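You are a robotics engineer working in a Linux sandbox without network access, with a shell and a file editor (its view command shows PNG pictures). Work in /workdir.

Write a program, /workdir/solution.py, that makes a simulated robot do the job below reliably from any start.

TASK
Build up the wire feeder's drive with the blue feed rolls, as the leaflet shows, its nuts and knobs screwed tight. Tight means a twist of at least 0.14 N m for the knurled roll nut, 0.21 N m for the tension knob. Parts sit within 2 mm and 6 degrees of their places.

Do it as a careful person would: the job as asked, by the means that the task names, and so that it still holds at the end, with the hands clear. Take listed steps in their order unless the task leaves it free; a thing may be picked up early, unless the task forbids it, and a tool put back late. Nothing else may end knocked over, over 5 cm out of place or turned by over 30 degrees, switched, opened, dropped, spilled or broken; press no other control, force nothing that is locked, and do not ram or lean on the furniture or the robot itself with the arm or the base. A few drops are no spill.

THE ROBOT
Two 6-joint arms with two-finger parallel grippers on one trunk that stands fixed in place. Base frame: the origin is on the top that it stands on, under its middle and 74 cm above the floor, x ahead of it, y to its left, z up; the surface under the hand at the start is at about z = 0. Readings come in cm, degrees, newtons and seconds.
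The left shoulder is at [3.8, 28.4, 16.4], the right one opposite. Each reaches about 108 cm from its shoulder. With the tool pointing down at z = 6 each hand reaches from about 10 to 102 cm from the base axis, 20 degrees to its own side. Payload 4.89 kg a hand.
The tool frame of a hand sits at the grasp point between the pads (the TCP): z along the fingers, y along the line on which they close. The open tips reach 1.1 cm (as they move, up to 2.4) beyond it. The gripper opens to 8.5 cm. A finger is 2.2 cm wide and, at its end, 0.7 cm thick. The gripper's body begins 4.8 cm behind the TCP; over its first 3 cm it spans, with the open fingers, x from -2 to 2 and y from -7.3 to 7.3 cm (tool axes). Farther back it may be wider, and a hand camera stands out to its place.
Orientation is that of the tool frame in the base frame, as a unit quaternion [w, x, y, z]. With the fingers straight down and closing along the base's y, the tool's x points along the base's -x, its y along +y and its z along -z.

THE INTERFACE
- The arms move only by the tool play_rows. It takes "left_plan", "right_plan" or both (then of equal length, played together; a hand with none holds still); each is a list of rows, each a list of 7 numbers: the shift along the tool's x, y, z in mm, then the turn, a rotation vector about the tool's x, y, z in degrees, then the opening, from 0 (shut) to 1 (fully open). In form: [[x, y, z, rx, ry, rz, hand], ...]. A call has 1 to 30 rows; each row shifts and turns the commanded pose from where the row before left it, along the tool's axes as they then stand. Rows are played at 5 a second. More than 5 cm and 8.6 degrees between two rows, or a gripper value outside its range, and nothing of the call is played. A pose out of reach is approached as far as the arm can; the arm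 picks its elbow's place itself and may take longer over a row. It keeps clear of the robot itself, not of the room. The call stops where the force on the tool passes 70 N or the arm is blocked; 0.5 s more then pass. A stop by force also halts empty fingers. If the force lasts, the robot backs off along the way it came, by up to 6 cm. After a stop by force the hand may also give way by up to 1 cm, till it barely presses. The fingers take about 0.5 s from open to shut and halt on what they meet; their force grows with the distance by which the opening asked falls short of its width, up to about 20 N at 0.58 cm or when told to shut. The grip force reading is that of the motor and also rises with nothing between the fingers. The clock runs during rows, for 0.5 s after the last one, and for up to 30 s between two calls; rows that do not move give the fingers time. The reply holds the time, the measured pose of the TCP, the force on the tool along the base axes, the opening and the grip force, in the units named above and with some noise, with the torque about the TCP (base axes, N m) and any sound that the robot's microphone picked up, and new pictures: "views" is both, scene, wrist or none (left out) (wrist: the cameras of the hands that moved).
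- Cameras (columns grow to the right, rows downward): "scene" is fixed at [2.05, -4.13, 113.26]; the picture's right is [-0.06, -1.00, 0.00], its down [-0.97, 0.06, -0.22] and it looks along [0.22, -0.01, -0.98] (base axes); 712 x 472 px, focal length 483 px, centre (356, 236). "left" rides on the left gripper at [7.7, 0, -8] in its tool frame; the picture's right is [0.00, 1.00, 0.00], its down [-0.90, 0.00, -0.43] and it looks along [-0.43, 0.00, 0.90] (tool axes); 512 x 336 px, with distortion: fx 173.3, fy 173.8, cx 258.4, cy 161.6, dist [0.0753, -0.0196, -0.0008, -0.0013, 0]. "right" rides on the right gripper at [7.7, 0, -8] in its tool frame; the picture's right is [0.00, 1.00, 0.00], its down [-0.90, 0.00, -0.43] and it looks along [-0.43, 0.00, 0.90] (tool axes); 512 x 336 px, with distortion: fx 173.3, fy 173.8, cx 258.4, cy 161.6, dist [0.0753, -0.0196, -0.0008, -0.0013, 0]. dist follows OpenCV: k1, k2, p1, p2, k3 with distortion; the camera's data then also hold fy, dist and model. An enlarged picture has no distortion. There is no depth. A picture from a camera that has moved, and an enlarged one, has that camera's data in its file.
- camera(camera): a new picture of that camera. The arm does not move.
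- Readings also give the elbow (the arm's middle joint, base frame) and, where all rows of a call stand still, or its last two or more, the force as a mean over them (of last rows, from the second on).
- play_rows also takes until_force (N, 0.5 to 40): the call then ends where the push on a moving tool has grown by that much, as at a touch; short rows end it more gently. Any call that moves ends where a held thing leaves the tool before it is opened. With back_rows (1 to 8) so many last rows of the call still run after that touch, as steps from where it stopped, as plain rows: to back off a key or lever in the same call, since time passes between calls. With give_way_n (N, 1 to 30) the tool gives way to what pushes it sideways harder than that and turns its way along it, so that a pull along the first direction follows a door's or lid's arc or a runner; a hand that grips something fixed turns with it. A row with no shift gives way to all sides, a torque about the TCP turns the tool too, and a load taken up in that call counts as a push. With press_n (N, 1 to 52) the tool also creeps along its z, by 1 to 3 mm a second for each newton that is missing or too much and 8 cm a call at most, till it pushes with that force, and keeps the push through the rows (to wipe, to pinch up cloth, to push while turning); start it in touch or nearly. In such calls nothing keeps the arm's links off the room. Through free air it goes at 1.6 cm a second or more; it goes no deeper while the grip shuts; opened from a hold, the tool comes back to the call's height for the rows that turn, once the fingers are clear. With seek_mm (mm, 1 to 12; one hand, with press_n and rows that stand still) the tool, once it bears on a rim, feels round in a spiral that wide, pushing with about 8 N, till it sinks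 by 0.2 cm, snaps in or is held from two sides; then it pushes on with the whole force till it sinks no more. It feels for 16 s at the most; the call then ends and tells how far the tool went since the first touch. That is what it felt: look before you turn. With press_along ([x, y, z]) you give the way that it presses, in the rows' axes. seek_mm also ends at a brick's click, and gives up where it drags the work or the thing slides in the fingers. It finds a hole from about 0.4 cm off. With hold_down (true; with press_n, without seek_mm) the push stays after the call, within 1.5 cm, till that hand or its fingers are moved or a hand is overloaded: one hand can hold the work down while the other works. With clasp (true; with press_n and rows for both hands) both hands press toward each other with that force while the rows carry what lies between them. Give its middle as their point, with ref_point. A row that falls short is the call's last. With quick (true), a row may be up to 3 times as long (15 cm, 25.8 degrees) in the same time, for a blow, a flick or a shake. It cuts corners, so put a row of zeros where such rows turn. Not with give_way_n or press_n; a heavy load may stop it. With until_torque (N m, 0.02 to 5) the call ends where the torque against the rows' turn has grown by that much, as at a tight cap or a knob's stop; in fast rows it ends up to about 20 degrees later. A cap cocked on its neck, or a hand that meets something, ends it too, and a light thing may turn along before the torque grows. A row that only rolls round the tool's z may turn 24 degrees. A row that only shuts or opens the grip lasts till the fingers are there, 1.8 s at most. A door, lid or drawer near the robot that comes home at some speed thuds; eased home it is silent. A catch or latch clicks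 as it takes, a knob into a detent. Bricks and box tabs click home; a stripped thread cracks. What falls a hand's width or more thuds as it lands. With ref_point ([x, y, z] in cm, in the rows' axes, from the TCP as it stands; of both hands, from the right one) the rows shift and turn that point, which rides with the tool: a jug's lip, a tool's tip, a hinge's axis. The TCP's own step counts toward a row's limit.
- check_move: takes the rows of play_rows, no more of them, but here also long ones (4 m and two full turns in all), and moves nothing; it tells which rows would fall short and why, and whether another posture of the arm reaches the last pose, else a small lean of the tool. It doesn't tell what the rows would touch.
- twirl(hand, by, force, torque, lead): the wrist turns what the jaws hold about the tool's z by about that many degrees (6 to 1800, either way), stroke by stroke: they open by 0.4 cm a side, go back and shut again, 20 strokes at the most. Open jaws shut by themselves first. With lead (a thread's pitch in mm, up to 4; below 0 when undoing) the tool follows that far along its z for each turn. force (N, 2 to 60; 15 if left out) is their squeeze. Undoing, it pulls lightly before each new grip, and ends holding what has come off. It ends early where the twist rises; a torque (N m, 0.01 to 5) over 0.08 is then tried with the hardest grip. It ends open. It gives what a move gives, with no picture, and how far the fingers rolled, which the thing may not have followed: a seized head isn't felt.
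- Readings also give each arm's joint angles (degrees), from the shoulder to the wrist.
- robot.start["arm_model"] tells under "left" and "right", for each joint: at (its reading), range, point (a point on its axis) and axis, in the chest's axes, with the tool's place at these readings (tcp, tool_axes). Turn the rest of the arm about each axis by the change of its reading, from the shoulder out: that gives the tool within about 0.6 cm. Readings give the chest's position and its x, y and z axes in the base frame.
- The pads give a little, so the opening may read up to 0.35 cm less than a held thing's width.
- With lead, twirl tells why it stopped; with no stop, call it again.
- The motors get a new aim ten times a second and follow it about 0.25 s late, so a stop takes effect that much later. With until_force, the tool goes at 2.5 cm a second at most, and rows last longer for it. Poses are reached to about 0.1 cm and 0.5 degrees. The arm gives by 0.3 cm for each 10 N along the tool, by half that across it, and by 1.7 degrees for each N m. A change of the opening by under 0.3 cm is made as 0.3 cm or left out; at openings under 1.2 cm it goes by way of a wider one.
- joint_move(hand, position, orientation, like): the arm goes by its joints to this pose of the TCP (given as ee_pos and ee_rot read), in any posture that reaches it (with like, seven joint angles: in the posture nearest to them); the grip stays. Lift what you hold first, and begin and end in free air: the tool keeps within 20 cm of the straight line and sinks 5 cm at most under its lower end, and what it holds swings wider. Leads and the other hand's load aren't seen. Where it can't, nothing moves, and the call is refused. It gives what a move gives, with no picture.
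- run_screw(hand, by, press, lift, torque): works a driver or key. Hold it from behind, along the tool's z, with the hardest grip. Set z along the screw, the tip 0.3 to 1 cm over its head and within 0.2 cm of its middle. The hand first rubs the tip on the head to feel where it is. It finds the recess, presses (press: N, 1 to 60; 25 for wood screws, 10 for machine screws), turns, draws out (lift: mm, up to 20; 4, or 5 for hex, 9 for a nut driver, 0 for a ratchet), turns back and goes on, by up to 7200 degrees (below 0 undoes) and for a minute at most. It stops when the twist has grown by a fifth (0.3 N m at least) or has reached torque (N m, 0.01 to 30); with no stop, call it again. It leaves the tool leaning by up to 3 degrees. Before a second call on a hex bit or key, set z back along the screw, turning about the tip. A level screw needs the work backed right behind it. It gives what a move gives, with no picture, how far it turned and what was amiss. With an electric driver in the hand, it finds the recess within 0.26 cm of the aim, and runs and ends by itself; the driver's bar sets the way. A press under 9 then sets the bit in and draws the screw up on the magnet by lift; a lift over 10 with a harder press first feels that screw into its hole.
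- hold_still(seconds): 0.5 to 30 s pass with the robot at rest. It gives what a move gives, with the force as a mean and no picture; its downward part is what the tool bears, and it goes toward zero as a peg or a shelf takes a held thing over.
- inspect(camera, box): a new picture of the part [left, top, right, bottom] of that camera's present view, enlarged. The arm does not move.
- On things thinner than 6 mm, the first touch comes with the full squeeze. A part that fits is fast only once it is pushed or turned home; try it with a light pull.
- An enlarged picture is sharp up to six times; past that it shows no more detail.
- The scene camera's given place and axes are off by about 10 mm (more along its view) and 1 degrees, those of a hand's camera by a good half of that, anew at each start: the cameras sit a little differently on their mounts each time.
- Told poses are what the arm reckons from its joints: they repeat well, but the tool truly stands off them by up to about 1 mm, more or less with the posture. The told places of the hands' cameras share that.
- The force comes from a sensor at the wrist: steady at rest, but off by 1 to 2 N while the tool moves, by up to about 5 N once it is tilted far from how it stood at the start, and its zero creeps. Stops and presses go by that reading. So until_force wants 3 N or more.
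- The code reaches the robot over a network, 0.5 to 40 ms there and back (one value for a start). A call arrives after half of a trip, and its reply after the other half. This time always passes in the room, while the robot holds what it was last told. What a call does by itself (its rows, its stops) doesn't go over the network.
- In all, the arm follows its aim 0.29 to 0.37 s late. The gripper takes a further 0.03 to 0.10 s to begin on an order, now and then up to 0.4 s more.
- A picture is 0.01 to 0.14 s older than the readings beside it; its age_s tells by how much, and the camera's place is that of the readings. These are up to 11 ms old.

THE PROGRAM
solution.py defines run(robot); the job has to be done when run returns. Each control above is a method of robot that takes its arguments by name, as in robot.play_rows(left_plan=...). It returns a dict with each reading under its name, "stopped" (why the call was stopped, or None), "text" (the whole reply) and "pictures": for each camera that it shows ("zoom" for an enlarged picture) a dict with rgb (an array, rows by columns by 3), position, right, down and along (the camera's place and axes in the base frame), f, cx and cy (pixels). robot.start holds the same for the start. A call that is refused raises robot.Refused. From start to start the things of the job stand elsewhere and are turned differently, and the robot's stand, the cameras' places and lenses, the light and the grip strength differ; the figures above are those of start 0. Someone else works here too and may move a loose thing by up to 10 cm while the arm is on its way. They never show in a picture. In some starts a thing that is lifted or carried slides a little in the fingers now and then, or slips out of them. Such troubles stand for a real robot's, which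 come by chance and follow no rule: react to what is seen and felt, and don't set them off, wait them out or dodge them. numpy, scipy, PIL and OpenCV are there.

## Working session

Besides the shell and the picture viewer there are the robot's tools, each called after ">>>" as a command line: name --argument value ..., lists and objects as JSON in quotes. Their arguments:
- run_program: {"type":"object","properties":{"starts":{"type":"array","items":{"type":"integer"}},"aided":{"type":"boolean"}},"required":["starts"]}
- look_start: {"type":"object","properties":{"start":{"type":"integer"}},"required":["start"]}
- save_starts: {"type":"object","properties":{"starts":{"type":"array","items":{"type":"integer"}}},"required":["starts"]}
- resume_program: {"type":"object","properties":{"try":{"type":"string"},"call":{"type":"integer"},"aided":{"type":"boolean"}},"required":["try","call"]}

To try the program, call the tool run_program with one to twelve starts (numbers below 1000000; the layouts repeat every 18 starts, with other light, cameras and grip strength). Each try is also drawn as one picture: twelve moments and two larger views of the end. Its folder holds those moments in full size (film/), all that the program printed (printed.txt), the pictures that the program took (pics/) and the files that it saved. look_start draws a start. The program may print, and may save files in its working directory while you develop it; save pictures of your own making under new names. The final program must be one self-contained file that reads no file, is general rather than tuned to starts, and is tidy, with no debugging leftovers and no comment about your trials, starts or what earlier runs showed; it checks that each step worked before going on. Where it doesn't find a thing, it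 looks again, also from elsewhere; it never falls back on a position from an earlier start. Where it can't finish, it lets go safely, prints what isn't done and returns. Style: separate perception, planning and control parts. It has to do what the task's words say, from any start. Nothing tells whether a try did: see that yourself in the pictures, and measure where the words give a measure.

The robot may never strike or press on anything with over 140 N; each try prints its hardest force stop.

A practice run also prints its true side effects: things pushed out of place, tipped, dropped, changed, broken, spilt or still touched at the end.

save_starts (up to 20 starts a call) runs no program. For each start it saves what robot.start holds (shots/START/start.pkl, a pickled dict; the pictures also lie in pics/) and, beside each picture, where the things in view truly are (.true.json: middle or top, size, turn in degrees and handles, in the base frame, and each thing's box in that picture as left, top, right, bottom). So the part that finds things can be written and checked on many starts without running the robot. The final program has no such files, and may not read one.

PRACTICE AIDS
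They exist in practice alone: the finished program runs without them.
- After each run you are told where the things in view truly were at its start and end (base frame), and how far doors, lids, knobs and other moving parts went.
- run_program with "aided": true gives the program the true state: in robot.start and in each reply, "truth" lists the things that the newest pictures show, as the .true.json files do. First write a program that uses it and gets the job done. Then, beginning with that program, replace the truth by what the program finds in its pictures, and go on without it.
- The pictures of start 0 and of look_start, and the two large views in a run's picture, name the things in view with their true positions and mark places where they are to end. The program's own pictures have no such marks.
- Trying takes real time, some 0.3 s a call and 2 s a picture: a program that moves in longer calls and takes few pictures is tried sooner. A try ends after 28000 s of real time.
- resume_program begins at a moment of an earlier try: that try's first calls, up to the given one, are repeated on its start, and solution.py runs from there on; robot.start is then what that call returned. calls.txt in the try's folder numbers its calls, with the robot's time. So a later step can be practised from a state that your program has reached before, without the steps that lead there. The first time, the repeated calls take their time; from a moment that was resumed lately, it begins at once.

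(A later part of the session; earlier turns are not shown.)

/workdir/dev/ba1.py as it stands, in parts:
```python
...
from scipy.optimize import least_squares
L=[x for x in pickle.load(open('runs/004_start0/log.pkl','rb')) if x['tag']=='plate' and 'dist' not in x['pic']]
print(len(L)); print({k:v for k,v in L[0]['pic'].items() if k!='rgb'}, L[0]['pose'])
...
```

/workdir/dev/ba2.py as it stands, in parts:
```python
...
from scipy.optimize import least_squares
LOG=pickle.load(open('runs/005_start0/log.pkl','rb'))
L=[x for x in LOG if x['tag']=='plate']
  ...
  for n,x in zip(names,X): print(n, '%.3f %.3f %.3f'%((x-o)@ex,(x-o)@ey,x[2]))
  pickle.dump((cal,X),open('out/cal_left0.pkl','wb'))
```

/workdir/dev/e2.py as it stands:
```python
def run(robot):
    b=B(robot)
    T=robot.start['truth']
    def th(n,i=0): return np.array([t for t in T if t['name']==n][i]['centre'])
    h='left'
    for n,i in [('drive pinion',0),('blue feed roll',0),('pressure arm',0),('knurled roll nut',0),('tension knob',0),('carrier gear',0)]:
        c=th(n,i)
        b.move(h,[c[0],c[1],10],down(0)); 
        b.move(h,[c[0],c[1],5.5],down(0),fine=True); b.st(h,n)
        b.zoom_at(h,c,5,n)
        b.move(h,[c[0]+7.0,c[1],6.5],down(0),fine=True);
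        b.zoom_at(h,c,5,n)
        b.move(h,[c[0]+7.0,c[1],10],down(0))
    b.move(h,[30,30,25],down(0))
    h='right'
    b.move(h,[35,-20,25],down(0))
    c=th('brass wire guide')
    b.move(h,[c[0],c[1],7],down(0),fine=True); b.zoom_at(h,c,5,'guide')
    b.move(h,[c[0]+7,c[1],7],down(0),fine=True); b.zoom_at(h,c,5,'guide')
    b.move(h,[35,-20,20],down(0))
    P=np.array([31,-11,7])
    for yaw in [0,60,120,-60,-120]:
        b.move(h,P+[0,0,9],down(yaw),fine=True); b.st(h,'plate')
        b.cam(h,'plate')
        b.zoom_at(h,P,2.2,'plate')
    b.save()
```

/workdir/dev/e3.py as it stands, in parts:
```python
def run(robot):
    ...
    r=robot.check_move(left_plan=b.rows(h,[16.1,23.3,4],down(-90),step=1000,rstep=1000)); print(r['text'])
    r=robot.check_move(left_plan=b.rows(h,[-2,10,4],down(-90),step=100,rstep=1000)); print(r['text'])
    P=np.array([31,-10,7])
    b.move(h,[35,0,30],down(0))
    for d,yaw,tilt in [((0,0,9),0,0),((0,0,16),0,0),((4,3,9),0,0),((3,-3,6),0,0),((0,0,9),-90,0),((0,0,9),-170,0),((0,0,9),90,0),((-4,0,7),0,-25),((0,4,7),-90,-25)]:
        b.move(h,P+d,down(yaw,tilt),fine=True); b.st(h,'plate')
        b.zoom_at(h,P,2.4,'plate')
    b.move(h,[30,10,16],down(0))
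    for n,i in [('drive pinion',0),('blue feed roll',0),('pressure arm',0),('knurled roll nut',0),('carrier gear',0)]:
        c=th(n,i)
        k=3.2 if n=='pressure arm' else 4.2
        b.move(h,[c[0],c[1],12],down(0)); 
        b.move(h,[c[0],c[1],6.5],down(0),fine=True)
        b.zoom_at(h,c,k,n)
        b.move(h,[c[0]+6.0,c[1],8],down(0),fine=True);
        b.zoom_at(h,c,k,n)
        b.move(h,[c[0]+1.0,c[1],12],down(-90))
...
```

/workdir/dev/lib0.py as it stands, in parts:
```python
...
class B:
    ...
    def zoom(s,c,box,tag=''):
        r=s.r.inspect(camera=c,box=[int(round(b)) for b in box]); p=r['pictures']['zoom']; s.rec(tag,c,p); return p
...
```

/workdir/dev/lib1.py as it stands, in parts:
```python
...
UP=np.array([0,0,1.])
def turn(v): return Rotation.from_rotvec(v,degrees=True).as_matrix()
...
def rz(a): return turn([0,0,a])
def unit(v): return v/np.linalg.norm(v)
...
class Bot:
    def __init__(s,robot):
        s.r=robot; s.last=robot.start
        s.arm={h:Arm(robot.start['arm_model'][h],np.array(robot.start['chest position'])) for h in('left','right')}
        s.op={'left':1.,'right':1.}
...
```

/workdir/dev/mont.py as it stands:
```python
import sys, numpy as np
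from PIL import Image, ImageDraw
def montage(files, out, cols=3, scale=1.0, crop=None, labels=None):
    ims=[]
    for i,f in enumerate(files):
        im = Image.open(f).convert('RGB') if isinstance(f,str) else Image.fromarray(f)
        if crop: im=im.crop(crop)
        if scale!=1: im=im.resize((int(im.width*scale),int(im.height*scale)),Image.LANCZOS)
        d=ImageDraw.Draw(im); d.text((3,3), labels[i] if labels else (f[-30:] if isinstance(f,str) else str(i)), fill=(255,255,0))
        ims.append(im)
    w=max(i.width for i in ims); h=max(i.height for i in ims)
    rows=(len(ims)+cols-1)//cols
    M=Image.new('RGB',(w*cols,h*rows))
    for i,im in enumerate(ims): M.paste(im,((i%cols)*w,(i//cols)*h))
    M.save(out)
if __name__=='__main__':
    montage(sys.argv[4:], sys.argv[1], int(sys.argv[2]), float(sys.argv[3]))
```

View /workdir/out/a.png

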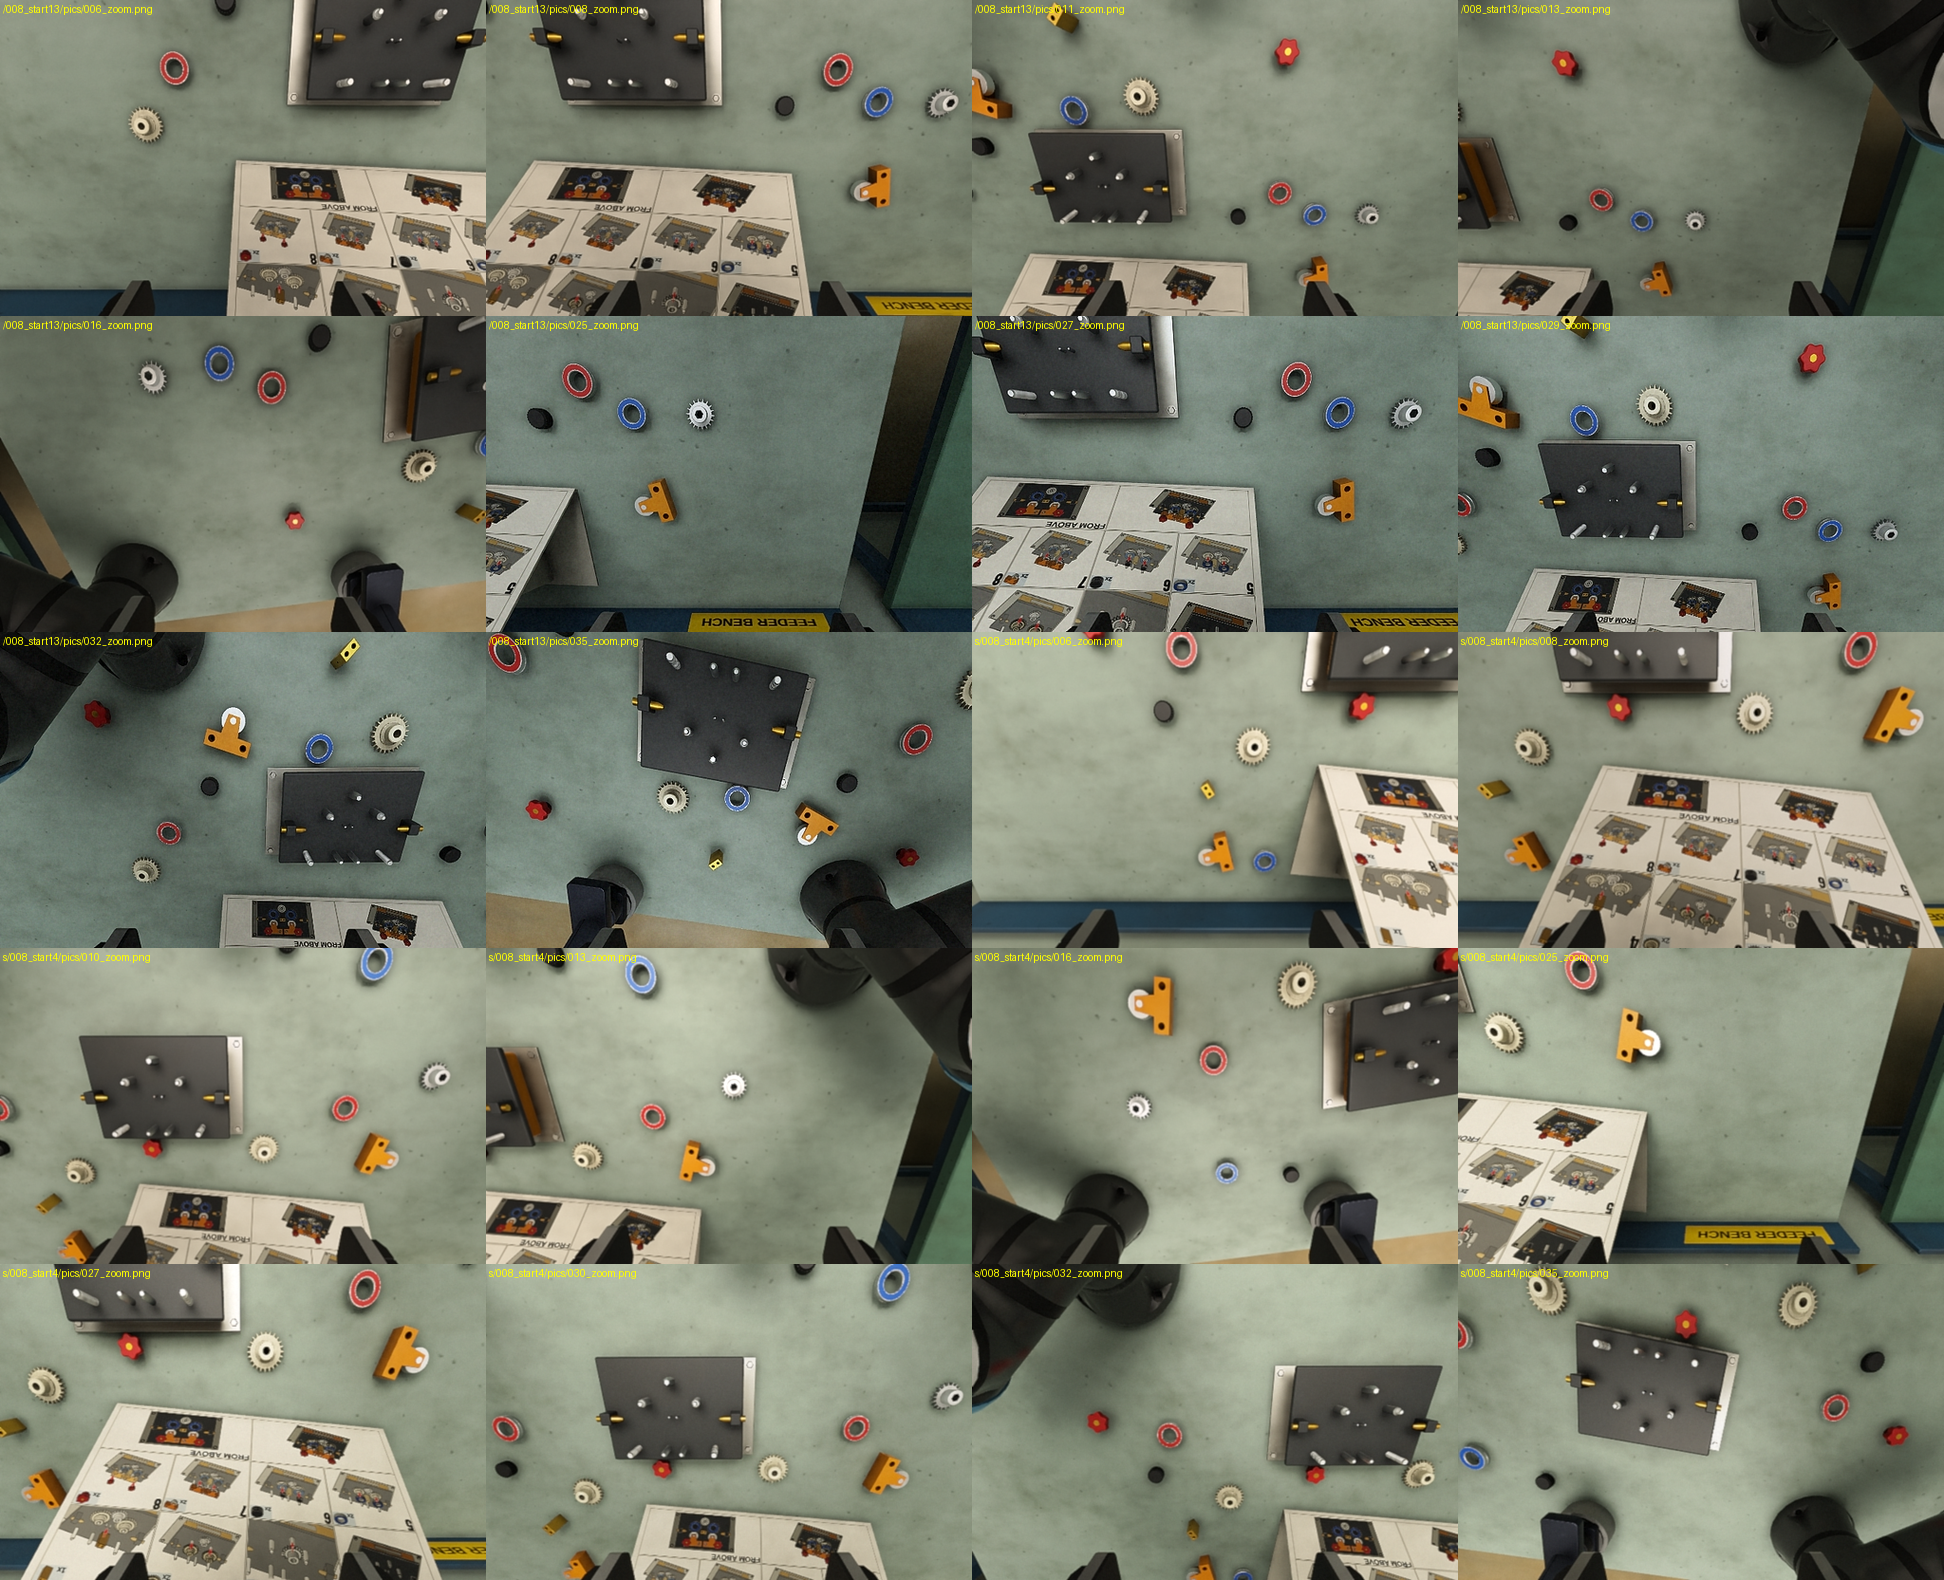

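```bash
cd /workdir; cat > dev/pv.py <<'EOF'
import sys, json, glob, pickle; sys.path.insert(0,'/workdir/dev')
from lib1 import *
from PIL import Image
from scipy.ndimage import map_coordinates
from scipy.optimize import least_squares
from mont import montage
def load(f):
    d=json.load(open(f[:-4]+'.json')); d['rgb']=np.array(Image.open(f).convert('RGB')); return d
CH={'light':[1/3,1/3,1/3],'blue':[-1,0,1],'yellow':[0,1,-1],'red':[1,-1,0]}
class View:
    def __init__(s,p,mount=np.zeros(6),half=0.5):
        s.rgb=p['rgb']; s.f=p['f']; s.c=np.array([p['cx'],p['cy']])-half
        u,_,vt=np.linalg.svd(np.array([p['right'],p['down'],p['along']])); s.A0=u@vt; s.p0=np.array(p['position']); s.set(mount); s.ch={}
    def set(s,m): s.p=s.p0+m[:3]@s.A0; s.A=turn(m[3:])@s.A0
    def project(s,X):
        v=(X-s.p)@s.A.T; return s.c+s.f*v[...,:2]/v[...,2:]
    def plane(s,uv,z):
        d=np.concatenate([(np.array(uv)-s.c)/s.f,np.ones(np.shape(uv)[:-1]+(1,))],-1)@s.A; return s.p+d*(z-s.p[2])/d[...,2:]
    def chan(s,n):
        if n not in s.ch: s.ch[n]=cv2.GaussianBlur(s.rgb.astype(np.float32)@np.float32(CH[n]),(0,0),0.9)
        return s.ch[n]
    def sample(s,n,uv): return map_coordinates(s.chan(n),[uv[...,1],uv[...,0]],order=1,mode='nearest')
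    def ortho(s,c,z,half,res,yaw=0):
        g=np.arange(-half,half,res); X=np.stack([*np.meshgrid(-g,-g,indexing='ij'),np.zeros((len(g),)*2)],-1)@rz(yaw).T+[c[0],c[1],z]
        uv=s.project(X).astype(np.float32); return cv2.remap(s.rgb,uv[...,0],uv[...,1],cv2.INTER_CUBIC)
def circ(r,z,c=(0,0),n=48):
    a=np.linspace(0,2*np.pi,n,endpoint=False); N=np.c_[np.cos(a),np.sin(a),0*a]; return N*r+[*c,z],N
def poly(V,z,step=0.1):
    P=[];N=[]
    for a,b in zip(V,np.roll(V,-1,0)):
        L=np.linalg.norm(b-a); n=max(2,int(L/step))
        for t in (np.arange(n)+.5)/n*.8+.1: P.append([*(a+t*(b-a)),z]); N.append([(b-a)[1]/L,-(b-a)[0]/L,0])
    return np.array(P),np.array(N)
def edges(v,P,N,chan,pol,reach):
    uv=v.project(P); t=v.project(P+0.01*np.cross(UP,N))-uv; n=t[:,::-1]*[1,-1]; n/=np.linalg.norm(n,axis=1)[:,None]
    n*=np.sign(np.sum(n*(v.project(P+0.01*N)-uv),1))[:,None]
    s=np.arange(-reach,reach+.01,.5); Q=uv[:,None]+s[None,:,None]*n[:,None]
    g=v.sample(chan,Q+.75*n[:,None])-v.sample(chan,Q-.75*n[:,None]); g=g*pol if pol else abs(g)
    k=g[:,1:-1].argmax(1)+1; i=np.arange(len(P)); a,b,c=g[i,k-1],g[i,k],g[i,k+1]
    d=s[k]+.5*np.clip((a-c)/(2*(a-2*b+c)-1e-9),-1,1)
    return uv+d[:,None]*n,n,b
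EOF
cat > dev/dim.py <<'EOF'
from pv import *
cal,X=pickle.load(open('out/cal_left0.pkl','rb'))
LOG=pickle.load(open('runs/005_start0/log.pkl','rb')); L4=pickle.load(open('runs/004_start0/log.pkl','rb'))
Acam=np.array([[0,1,0],[-.9025,0,-.4305],[-.4305,0,.9025]]); mount=np.r_[Acam@cal[:3],np.degrees(cal[3:])]; print(mount)
def views(n): return [View(x['pic'],mount,0) for x in LOG+L4 if x['tag']==n]
ims=[]
def run(n,c,yaw,feats):
    V=views(n)
    for name,fn,x0,ch,pol,side in feats:
        x=np.array([*c,yaw,*x0],float)
        def model(x):
            P,N=fn(*x[3:]); return P@rz(x[2]).T+[x[0],x[1],0],N@rz(x[2]).T
        for reach in(14,8,4,3):
            P,N=model(x); E=[]
            for v in V:
                q,nn,b=edges(v,P,N,ch,pol,reach); m=(b>0.3*np.median(b))&(b>2)
                f=np.sum((P-v.p)*N,1)
                if side=='far': m&=f>0
                if side=='near': m&=f<0
                E.append((q,nn,m))
            def res(y):
                P,N=model(y); return np.r_[np.concatenate([np.sum((v.project(P)-q)*nn,1)[m] for v,(q,nn,m) in zip(V,E)]),(y[2]-yaw)*.05]
            s=least_squares(res,x,loss='cauchy',f_scale=reach/6); x=s.x
        print(n,name,np.array2string(x,precision=3),'med %.2f'%np.median(abs(s.fun)),len(s.fun))
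        for v in V:
            for u in v.project(model(x)[0]): cv2.circle(v.rgb,tuple(np.int32(u*8)),8,(255,0,255),-1,shift=3)
    ims.extend(v.rgb for v in V[:3])
hexa=lambda r,z: poly(np.array([[r*math.cos(a),r*math.sin(a)] for a in np.arange(6)*np.pi/3]),z,.1)
run('drive pinion',(44.5,15.1),15,[('hex',hexa,(.6,2.4),'light',1,'all'),('hub',circ,(1.,2.4),'light',-1,'all'),('root',circ,(1.55,1.),'light',-1,'all')])
run('carrier gear',(20.3,5.6),46,[('bore',circ,(.5,2.65),'light',1,'all'),('hub',circ,(1.05,2.65),'light',-1,'all'),('sh',circ,(1.5,1.25),'light',-1,'near'),('root',circ,(2.15,.9),'light',-1,'all')])
run('blue feed roll',(52,28.6),0,[('out',circ,(1.87,1.4),'blue',-1,'all'),('in',circ,(1.22,1.4),'blue',1,'all')])
run('knurled roll nut',(25.3,19.9),0,[('top',circ,(1.1,1.7),'light',-1,'all'),('rim',circ,(1.27,1.55),'light',1,'far'),('foot',circ,(1.27,.0),'light',1,'near')])
run('tension knob',(16.1,23.3),0,[('disc',circ,(.42,2.5),'yellow',-1,'all')])
two=lambda d,r,z:[np.vstack(k) for k in zip(circ(r,z,(d,0)),circ(r,z,(-d,0)))]
run('pressure arm',(34.1-1.8*math.sin(math.radians(11)),29.8+1.8*math.cos(math.radians(11))),11,[('holes',two,(2.2,.43,2.9),'light',1,'all'),('axle',circ,None,0,0,0)][:1])
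run('pressure arm',(34.1+1.3*math.sin(math.radians(11)),29.8-1.3*math.cos(math.radians(11))),11,[('axle',circ,(.38,3.0),'blue',-1,'all'),('roller',circ,(1.4,2.5),'light',-1,'all')])
montage(ims,'out/a.png',6,.64)
EOF
python3 dev/dim.py
```

```text
[-0.17  0.32  0.72  0.53 -0.15  0.25]Traceback (most recent call last):
  File "/workdir/dev/dim.py", line 29, in <module>
    run('drive pinion',(44.5,15.1),15,[('hex',hexa,(.6,2.4),'light',1,'all'),('hub',circ,(1.,2.4),'light',-1,'all'),('root',circ,(1.55,1.),'light',-1,'all')])
    ~~~^^^^^^^^^^^^^^^^^^^^^^^^^^^^^^^^^^^^^^^^^^^^^^^^^^^^^^^^^^^^^^^^^^^^^^^^^^^^^^^^^^^^^^^^^^^^^^^^^^^^^^^^^^^^^^^^^^^^^^^^^^^^^^^^^^^^^^^^^^^^^^^^^^^^^^^
  File "/workdir/dev/dim.py", line 23, in run
    s=least_squares(res,x,loss='cauchy',f_scale=reach/6); x=s.x
    return func(*args, **kwargs)
    vector_fun = VectorFunction(
        fun_wrapped,
    ...<6 lines>...
        workers=workers
    )
    self.J, dct = approx_derivative(
                  ~~~~~~~~~~~~~~~~~^
        self.fun_wrapped, self.x, f0=self.f, **finite_diff_options
        ^^^^^^^^^^^^^^^^^^^^^^^^^^^^^^^^^^^^^^^^^^^^^^^^^^^^^^^^^^
    )
    ^
    J, _nfev = _dense_difference(fun_wrapped, x0, f0, h,
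               ~~~~~~~~~~~~~~~~~^^^^^^^^^^^^^^^^^^^^^^^^
                             use_one_sided, method,
                             ^^^^^^^^^^^^^^^^^^^^^^
                             mf)
                             ^^^
    df = [f_eval - f0 for f_eval in f_evals]
                                    ^^^^^^^
    f = np.atleast_1d(self.fun(x, *self.args, **self.kwargs))
                      ~~~~~~~~^^^^^^^^^^^^^^^^^^^^^^^^^^^^^^
    return np.atleast_1d(self.fun(x))
                         ~~~~~~~~^^^
    return self.f(x, *self.args, **self.kwargs)
           ~~~~~~^^^^^^^^^^^^^^^^^^^^^^^^^^^^^^
  File "/workdir/dev/dim.py", line 22, in res
    P,N=model(y); return np.r_[np.concatenate([np.sum((v.project(P)-q)*nn,1)[m] for v,(q,nn,m) in zip(V,E)]),(y[2]-yaw)*.05]
                                                       ~~~~~~~~~~~~^~
ValueError: operands could not be broadcast together with shapes (36,2) (31,2) 
```

View /workdir/out/a.png

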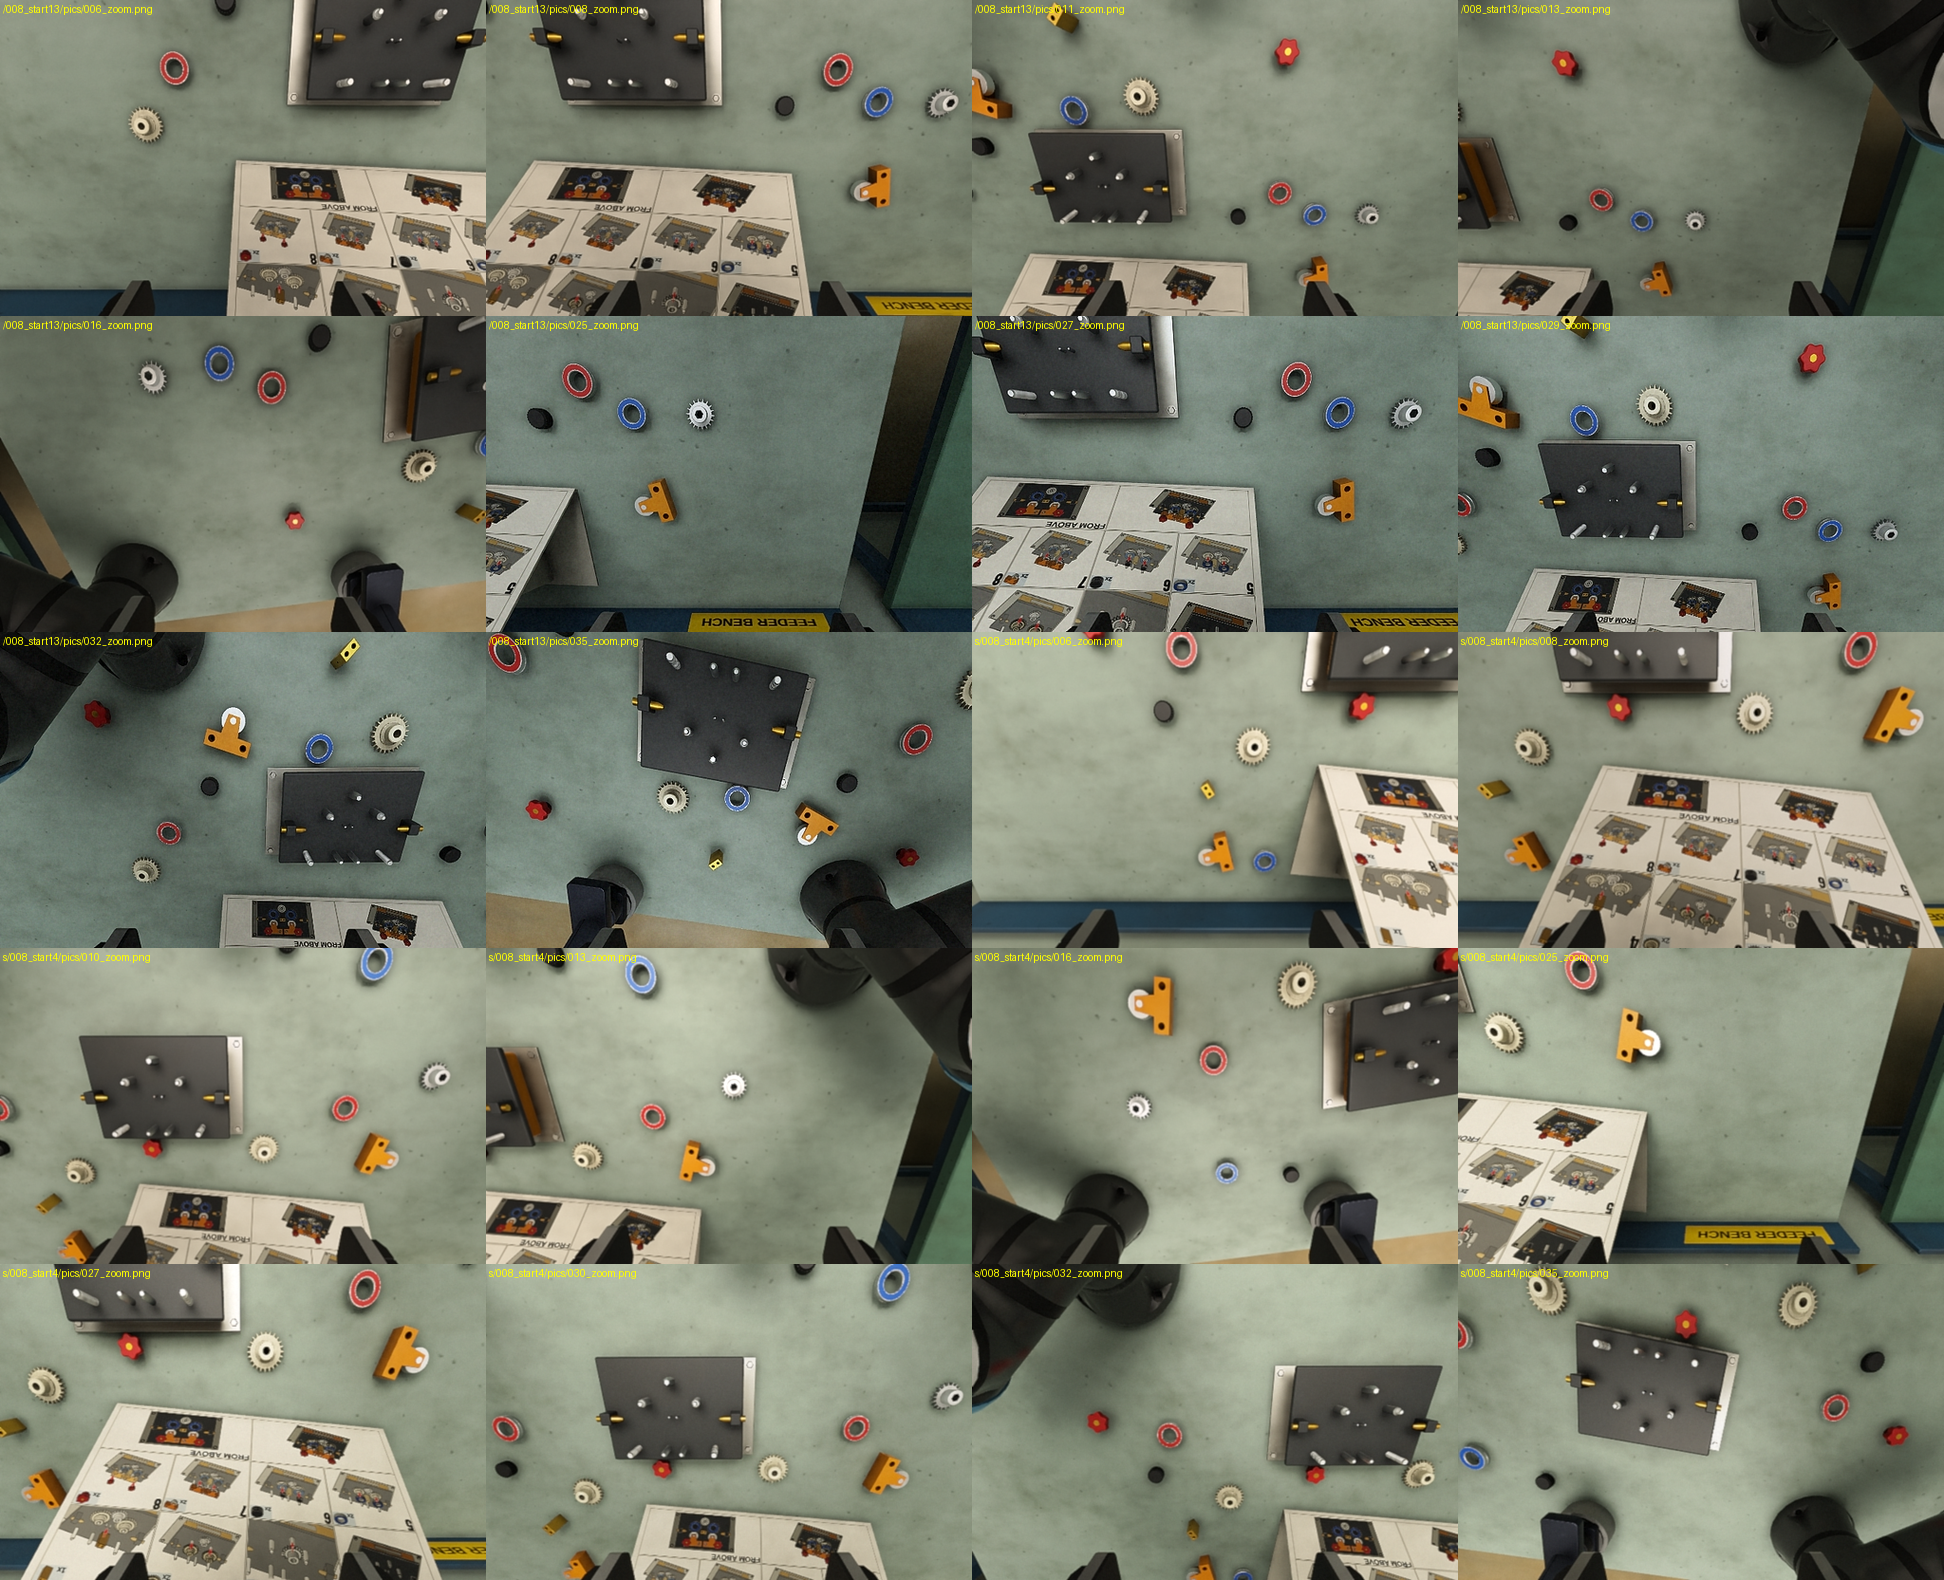

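```bash
cd /workdir; sed -i 's/,z,.1)$/,z,.11)/' dev/dim.py; python3 dev/dim.py 2>&1 | tail -18
```

```text
    f_new = fun(x_new)
    self._update_fun()
    ~~~~~~~~~~~~~~~~^^
    self.f = self.fun_wrapped(xp_copy(self.x))
             ~~~~~~~~~~~~~~~~^^^^^^^^^^^^^^^^^
    return np.atleast_1d(self.fun(x))
                         ~~~~~~~~^^^
    return self.f(x, *self.args, **self.kwargs)
           ~~~~~~^^^^^^^^^^^^^^^^^^^^^^^^^^^^^^
  File "/workdir/dev/dim.py", line 22, in res
    P,N=model(y); return np.r_[np.concatenate([np.sum((v.project(P)-q)*nn,1)[m] for v,(q,nn,m) in zip(V,E)]),(y[2]-yaw)*.05]
                                                       ~~~~~~~~~~~~^~
ValueError: operands could not be broadcast together with shapes (24,2) (30,2) 
```

```bash
cd /workdir; sed -i 's/n=max(2,int(L\/step))/n=max(2,int(L\/step)) if step<1 else int(step)/' dev/pv.py; sed -i 's/,z,.11)$/,z,6)/' dev/dim.py; python3 dev/dim.py 2>&1 | tail -18
```

```text
[-0.17  0.32  0.72  0.53 -0.15  0.25]
drive pinion hex [44.482 15.069 -0.31   0.63   2.277] med 1.10 167
drive pinion hub [44.474 15.057 15.075  0.986  2.261] med 0.69 240
drive pinion root [44.484 15.071 15.009  1.552  0.694] med 0.58 169
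carrier gear bore [20.247  5.529 45.999  0.521  2.443] med 0.55 234
carrier gear hub [20.246  5.414 46.224  4.12   2.309] med 0.93 45
carrier gear sh [20.212  5.51  46.     7.342  1.045] med 0.00 1
carrier gear root [20.207  5.55  31.996 25.883  0.705] med 0.63 15
blue feed roll out [51.984 28.577  0.063  1.846  1.292] med 0.69 228
blue feed roll in [51.986 28.579 -0.081  1.258  1.291] med 0.59 236
knurled roll nut top [25.309 19.811 -0.088  1.089  1.602] med 0.53 178
knurled roll nut rim [24.962 19.072 -0.    13.849  2.039] med 0.00 3
knurled roll nut foot [25.293 19.82  -0.019  1.32   0.01 ] med 0.45 66
tension knob disc [16.156 23.215  0.007  0.403  2.276] med 0.18 97
pressure arm holes [33.789 31.48  10.982  2.203  0.453  2.862] med 0.52 419
pressure arm axle [34.344 28.683 11.    18.618  2.809] med 0.00 2
pressure arm roller [34.359 28.697 10.363  1.578  2.389] med 0.56 165
```

```bash
cd /workdir; cat > dev/dim2.py <<'EOF'
from pv import *
cal,X=pickle.load(open('out/cal_left0.pkl','rb'))
LOG=pickle.load(open('runs/005_start0/log.pkl','rb')); L4=pickle.load(open('runs/004_start0/log.pkl','rb'))
Acam=np.array([[0,1,0],[-.9025,0,-.4305],[-.4305,0,.9025]]); mount=np.r_[Acam@cal[:3],np.degrees(cal[3:])]
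mr=np.r_[Acam@[0.481,0.471,0.1],-0.288,0.416,0.191]
def views(n,m=mount): return [View(x['pic'],m,0) for x in LOG+L4 if x['tag']==n]
ims=[]
def o(v,c,z,half,yaw=0):
    res=half/240; im=v.ortho(c,z,half,res,yaw)
    for k in np.arange(-4,4.1,.5):
        p=int(round((half-k)/res)); col=(255,0,255) if k%1==0 else (0,200,255)
        im[::4,p:p+1]=col if 0<=p<480 else im[::4,p:p+1]; im[p:p+1,::4]=col if 0<=p<480 else im[p:p+1,::4]
    ims.append(im)
o(views('drive pinion')[1],(44.482,15.069),2.277,2.4); o(views('drive pinion')[1],(44.482,15.069),0.69,2.4)
o(views('carrier gear')[1],(20.247,5.529),0.69,3); o(views('carrier gear')[0],(20.247,5.529),2.44,3)
o(views('pressure arm')[0],(33.789+1.5*.19,31.48-1.5*.98),2.862,3.6,10.98);o(views('tension knob')[0],(16.156,23.215),2.276,2.4)
o(views('carrier gear')[0],(20.247,5.529),1.05,3); o(views('knurled roll nut')[1],(25.309,19.811),1.5,2.4)
montage(ims,'out/a.png',4,1)
# side elevations
def side(v,c,half=3):
    d=unit((v.p-[c[0],c[1],0])*[1,1,0]); e=np.cross(UP,d); res=half/240
    a,b=np.meshgrid(np.arange(-half,half,res),np.arange(half*1.5,-half*.5,-res)); X=np.array([c[0],c[1],0])+a[...,None]*e+b[...,None]*UP
EOF
python3 dev/dim2.py
```

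```text
(no output)
```

View /workdir/out/a.png

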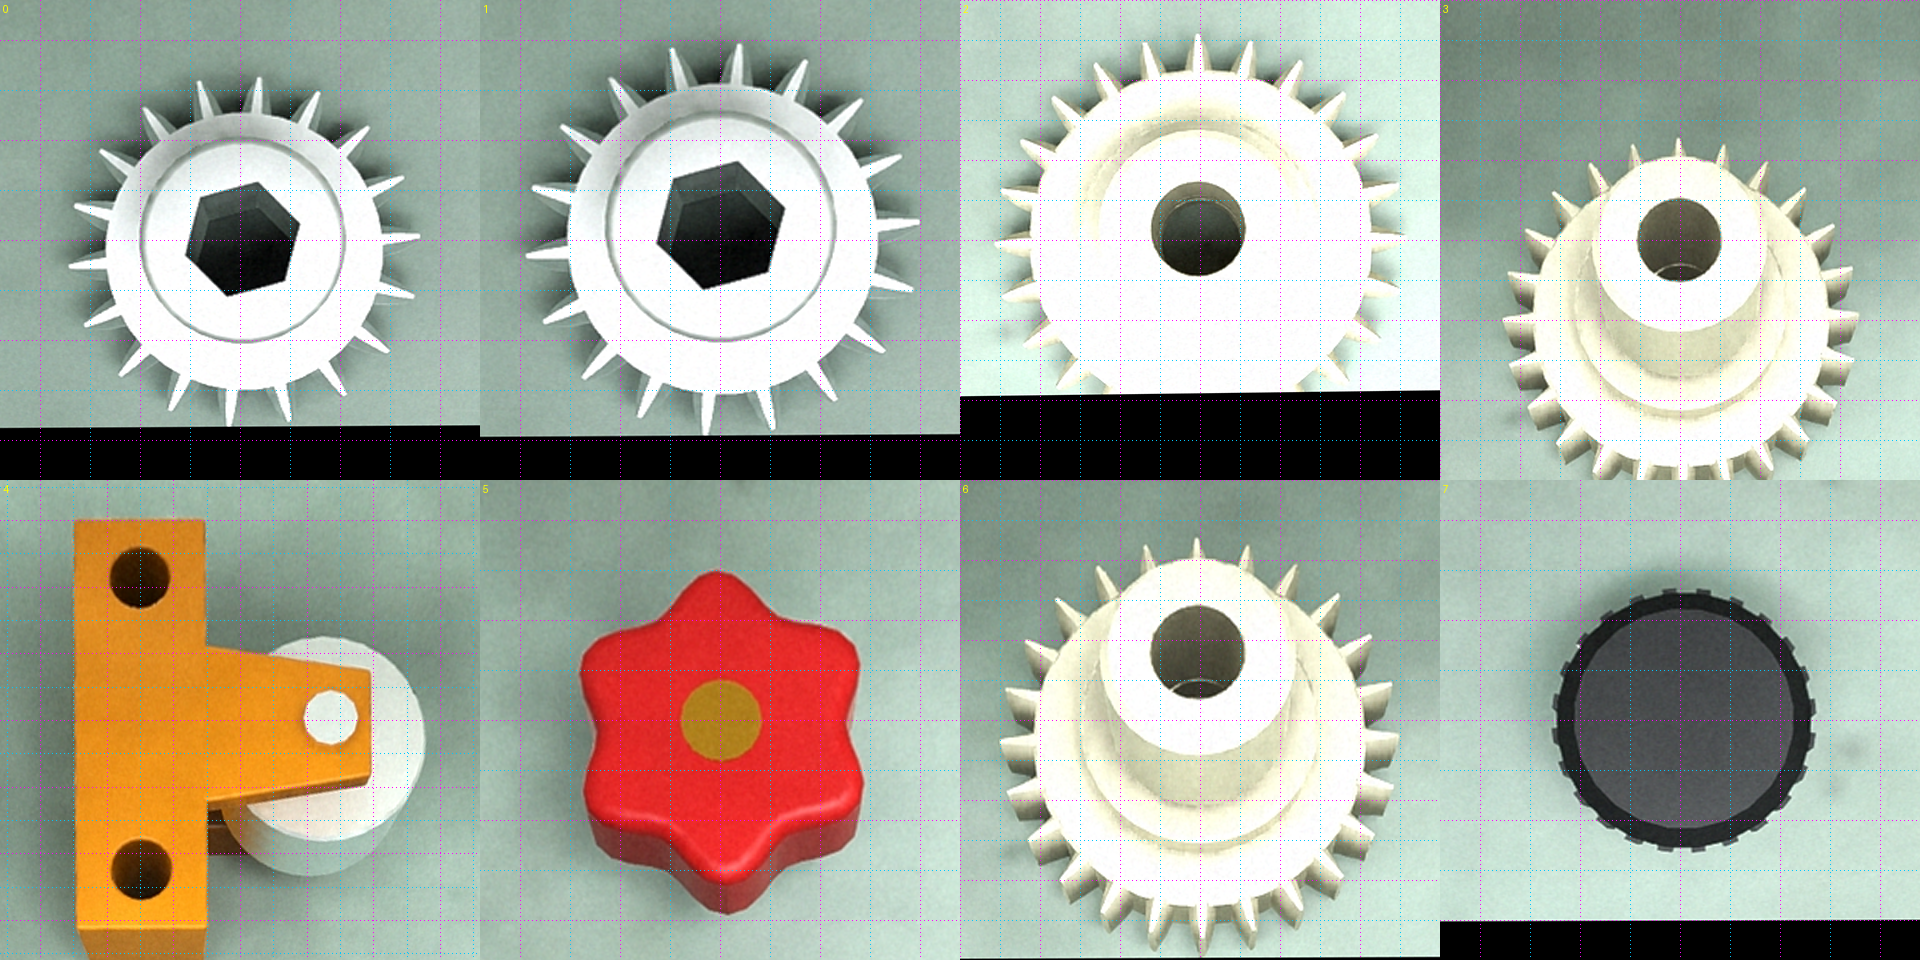

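```bash
cd /workdir
cat > dev/cls.py <<'EOF'
from pv import *
def tint(views):
    px=np.concatenate([cv2.blur(v.rgb,(5,5))[::4,::4].reshape(-1,3) for v in views]).astype(float)
    px=px[(px.min(1)>50)&(px.max(1)<240)]; c=np.log(px[:,[0,2]]/px[:,[1]])
    m=np.median(c,0)
    for r in (.1,.06,.04): m=np.median(c[np.linalg.norm(c-m,axis=1)<r],0)
    return m
import matplotlib; matplotlib.use('Agg'); import matplotlib.pyplot as plt
EOF
python3 -c "import matplotlib; print(matplotlib.__version__)"; cat > dev/truth.py <<'EOF'
import json, numpy as np, pickle
EXTRA={0:[('red feed roll',33.5,-37.5)],1:[('carrier gear',19.4,33.9),('carrier gear',12.2,13.4)],13:[('tension knob',16.3,-49.5),('red feed roll',33.5,12.5)],17:[('carrier gear',6.0,-28.1),('knurled roll nut',13.3,-30.9)]}
def truth(i):
    out=[]; i%=18
    for c in('scene','left','right'):
        for t in json.load(open(f'/workdir/shots/{i}/pics/000_{c}.true.json'))['things']:
            if not any(t['name']==o['name'] and t['centre']==o['centre'] for o in out): out.append(t)
    for n,x,y in EXTRA.get(i,[]): out.append(dict(name=n,centre=[x,y,1.]))
    return out
EOF
cat > dev/cls.py <<'EOF'
from pv import *
from truth import truth
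def tint(views):
    px=np.concatenate([cv2.blur(v.rgb,(5,5))[::4,::4].reshape(-1,3) for v in views]).astype(float)
    px=px[(px.min(1)>50)&(px.max(1)<240)]; c=np.log(px[:,[0,2]]/px[:,[1]])
    m=np.median(c,0)
    for r in (.1,.06,.04): m=np.median(c[np.linalg.norm(c-m,axis=1)<r],0)
    return m
S={}
for d in sorted(glob.glob('runs/008_*')):
    i=int(d.split('start')[1]); V=[View(load(f)) for f in sorted(glob.glob(d+'/pics/*zoom.png'))]
    for W in (V[:5],V[5:]):
        m=tint(W); 
        for v in W:
            im=cv2.GaussianBlur(v.rgb.astype(np.float32),(0,0),.8)+1; c=np.log(im[...,[0,2]]/im[...,[1]])-m; L=im.mean(2)
            tb=np.linalg.norm(c,axis=2)<.05
            S.setdefault('table',[]).append(np.c_[c[tb][::200],0*L[tb][::200]+1])
            for t in truth(i):
                x=np.array(t['centre']); n=t['name']
                r,z={'blue':(1.55,1.4),'red ':(1.55,1.4),'driv':(1.0,2.0),'carr':(1.6,1.),'knur':(.6,1.7),'tens':(.9,2.5),'bras':(.2,2.5),'pres':(.5,3),'feed':(1,0)}[n[:4]]
                if n[:4]=='feed': a=rz(t['yaw']+90); P=(np.c_[np.full(20,-9.65+.7),np.linspace(-19,19,20),np.full(20,1.4)])@a.T+[x[0],x[1],0]
                else: P=circ(r,z,x[:2],12)[0]
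                uv=v.project(P).astype(int)
                if uv.min()<30 or uv[:,0].max()>480 or uv[:,1].max()>270: continue
                u,w=uv.mean(0).astype(int); sl=np.s_[max(0,w-45):w+45,max(0,u-45):u+45]
                if tb[sl].sum()<100: continue
                ref=np.median(L[sl][tb[sl]])
                S.setdefault(n,[]).append(np.median(np.c_[c[uv[:,1],uv[:,0]],L[uv[:,1],uv[:,0]]/ref],0)[None])
        print(i,m,end='; ')
print()
for n,x in S.items():
    x=np.vstack(x); print('%-18s'%n,len(x),*[np.percentile(x[:,k],[3,25,50,75,97]) for k in range(3)])
EOF
python3 dev/cls.py
```

```text
0 [-0.1  -0.08]; 0 [-0.13 -0.07]; 1 [-0.12 -0.15]; 1 [-0.1  -0.18]; 13 [-0.06 -0.15]; 13 [-0.13 -0.09]; 16 [-0.1  -0.06]; 16 [-0.07 -0.08]; 17 [-0.1  -0.13]; 17 [-0.14 -0.11]; 3 [-0.17 -0.05]; 3 [-0.11 -0.12]; 4 [-0.04 -0.14]; 4 [-0.06 -0.14]; 8 [-0.02 -0.21]; 8 [-0.16 -0.11]; 9 [-0.08 -0.11]; 9 [-0.08 -0.07]; 
table              51202 [-0.03 -0.01  0.    0.01  0.03] [-0.03 -0.01  0.    0.01  0.02] [1. 1. 1. 1. 1.]
brass wire guide   33 [0.03 0.19 0.3  0.35 0.38] [-1.55 -1.07 -0.85 -0.58 -0.09] [0.41 0.53 0.8  1.06 1.29]
carrier gear       64 [0.09 0.12 0.13 0.14 0.15] [-0.09 -0.07 -0.05 -0.03  0.01] [0.92 1.07 1.21 1.28 1.4 ]
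pressure arm       79 [0.22 0.44 0.52 0.58 0.64] [-1.83 -1.51 -1.22 -0.72 -0.14] [0.9  0.95 1.   1.05 1.17]
red feed roll      69 [0.01 0.08 0.27 0.61 1.01] [-0.01  0.01  0.03  0.05  0.07] [0.65 0.77 0.84 0.88 0.97]
drive pinion       34 [0.04 0.06 0.08 0.09 0.11] [0.01 0.05 0.07 0.08 0.12] [0.83 1.   1.18 1.43 1.68]
blue feed roll     65 [-0.28 -0.11 -0.04 -0.01  0.02] [0.   0.08 0.28 0.45 0.6 ] [0.73 0.82 0.87 0.92 1.1 ]
feeder leaflet     18 [0.09 0.11 0.13 0.13 0.14] [0.   0.02 0.03 0.04 0.04] [1.21 1.26 1.32 1.41 1.45]
knurled roll nut   62 [-0.    0.05  0.08  0.1   0.13] [-0.    0.05  0.07  0.08  0.11] [0.2  0.26 0.33 0.46 0.89]
tension knob       65 [0.35 0.82 1.09 1.35 1.71] [-0.05 -0.02  0.    0.02  0.06] [0.45 0.6  0.66 0.73 0.88]Traceback (most recent call last):
  File "<string>", line 1, in <module>
    import matplotlib; print(matplotlib.__version__)
    ^^^^^^^^^^^^^^^^^
ModuleNotFoundError: No module named 'matplotlib'
```

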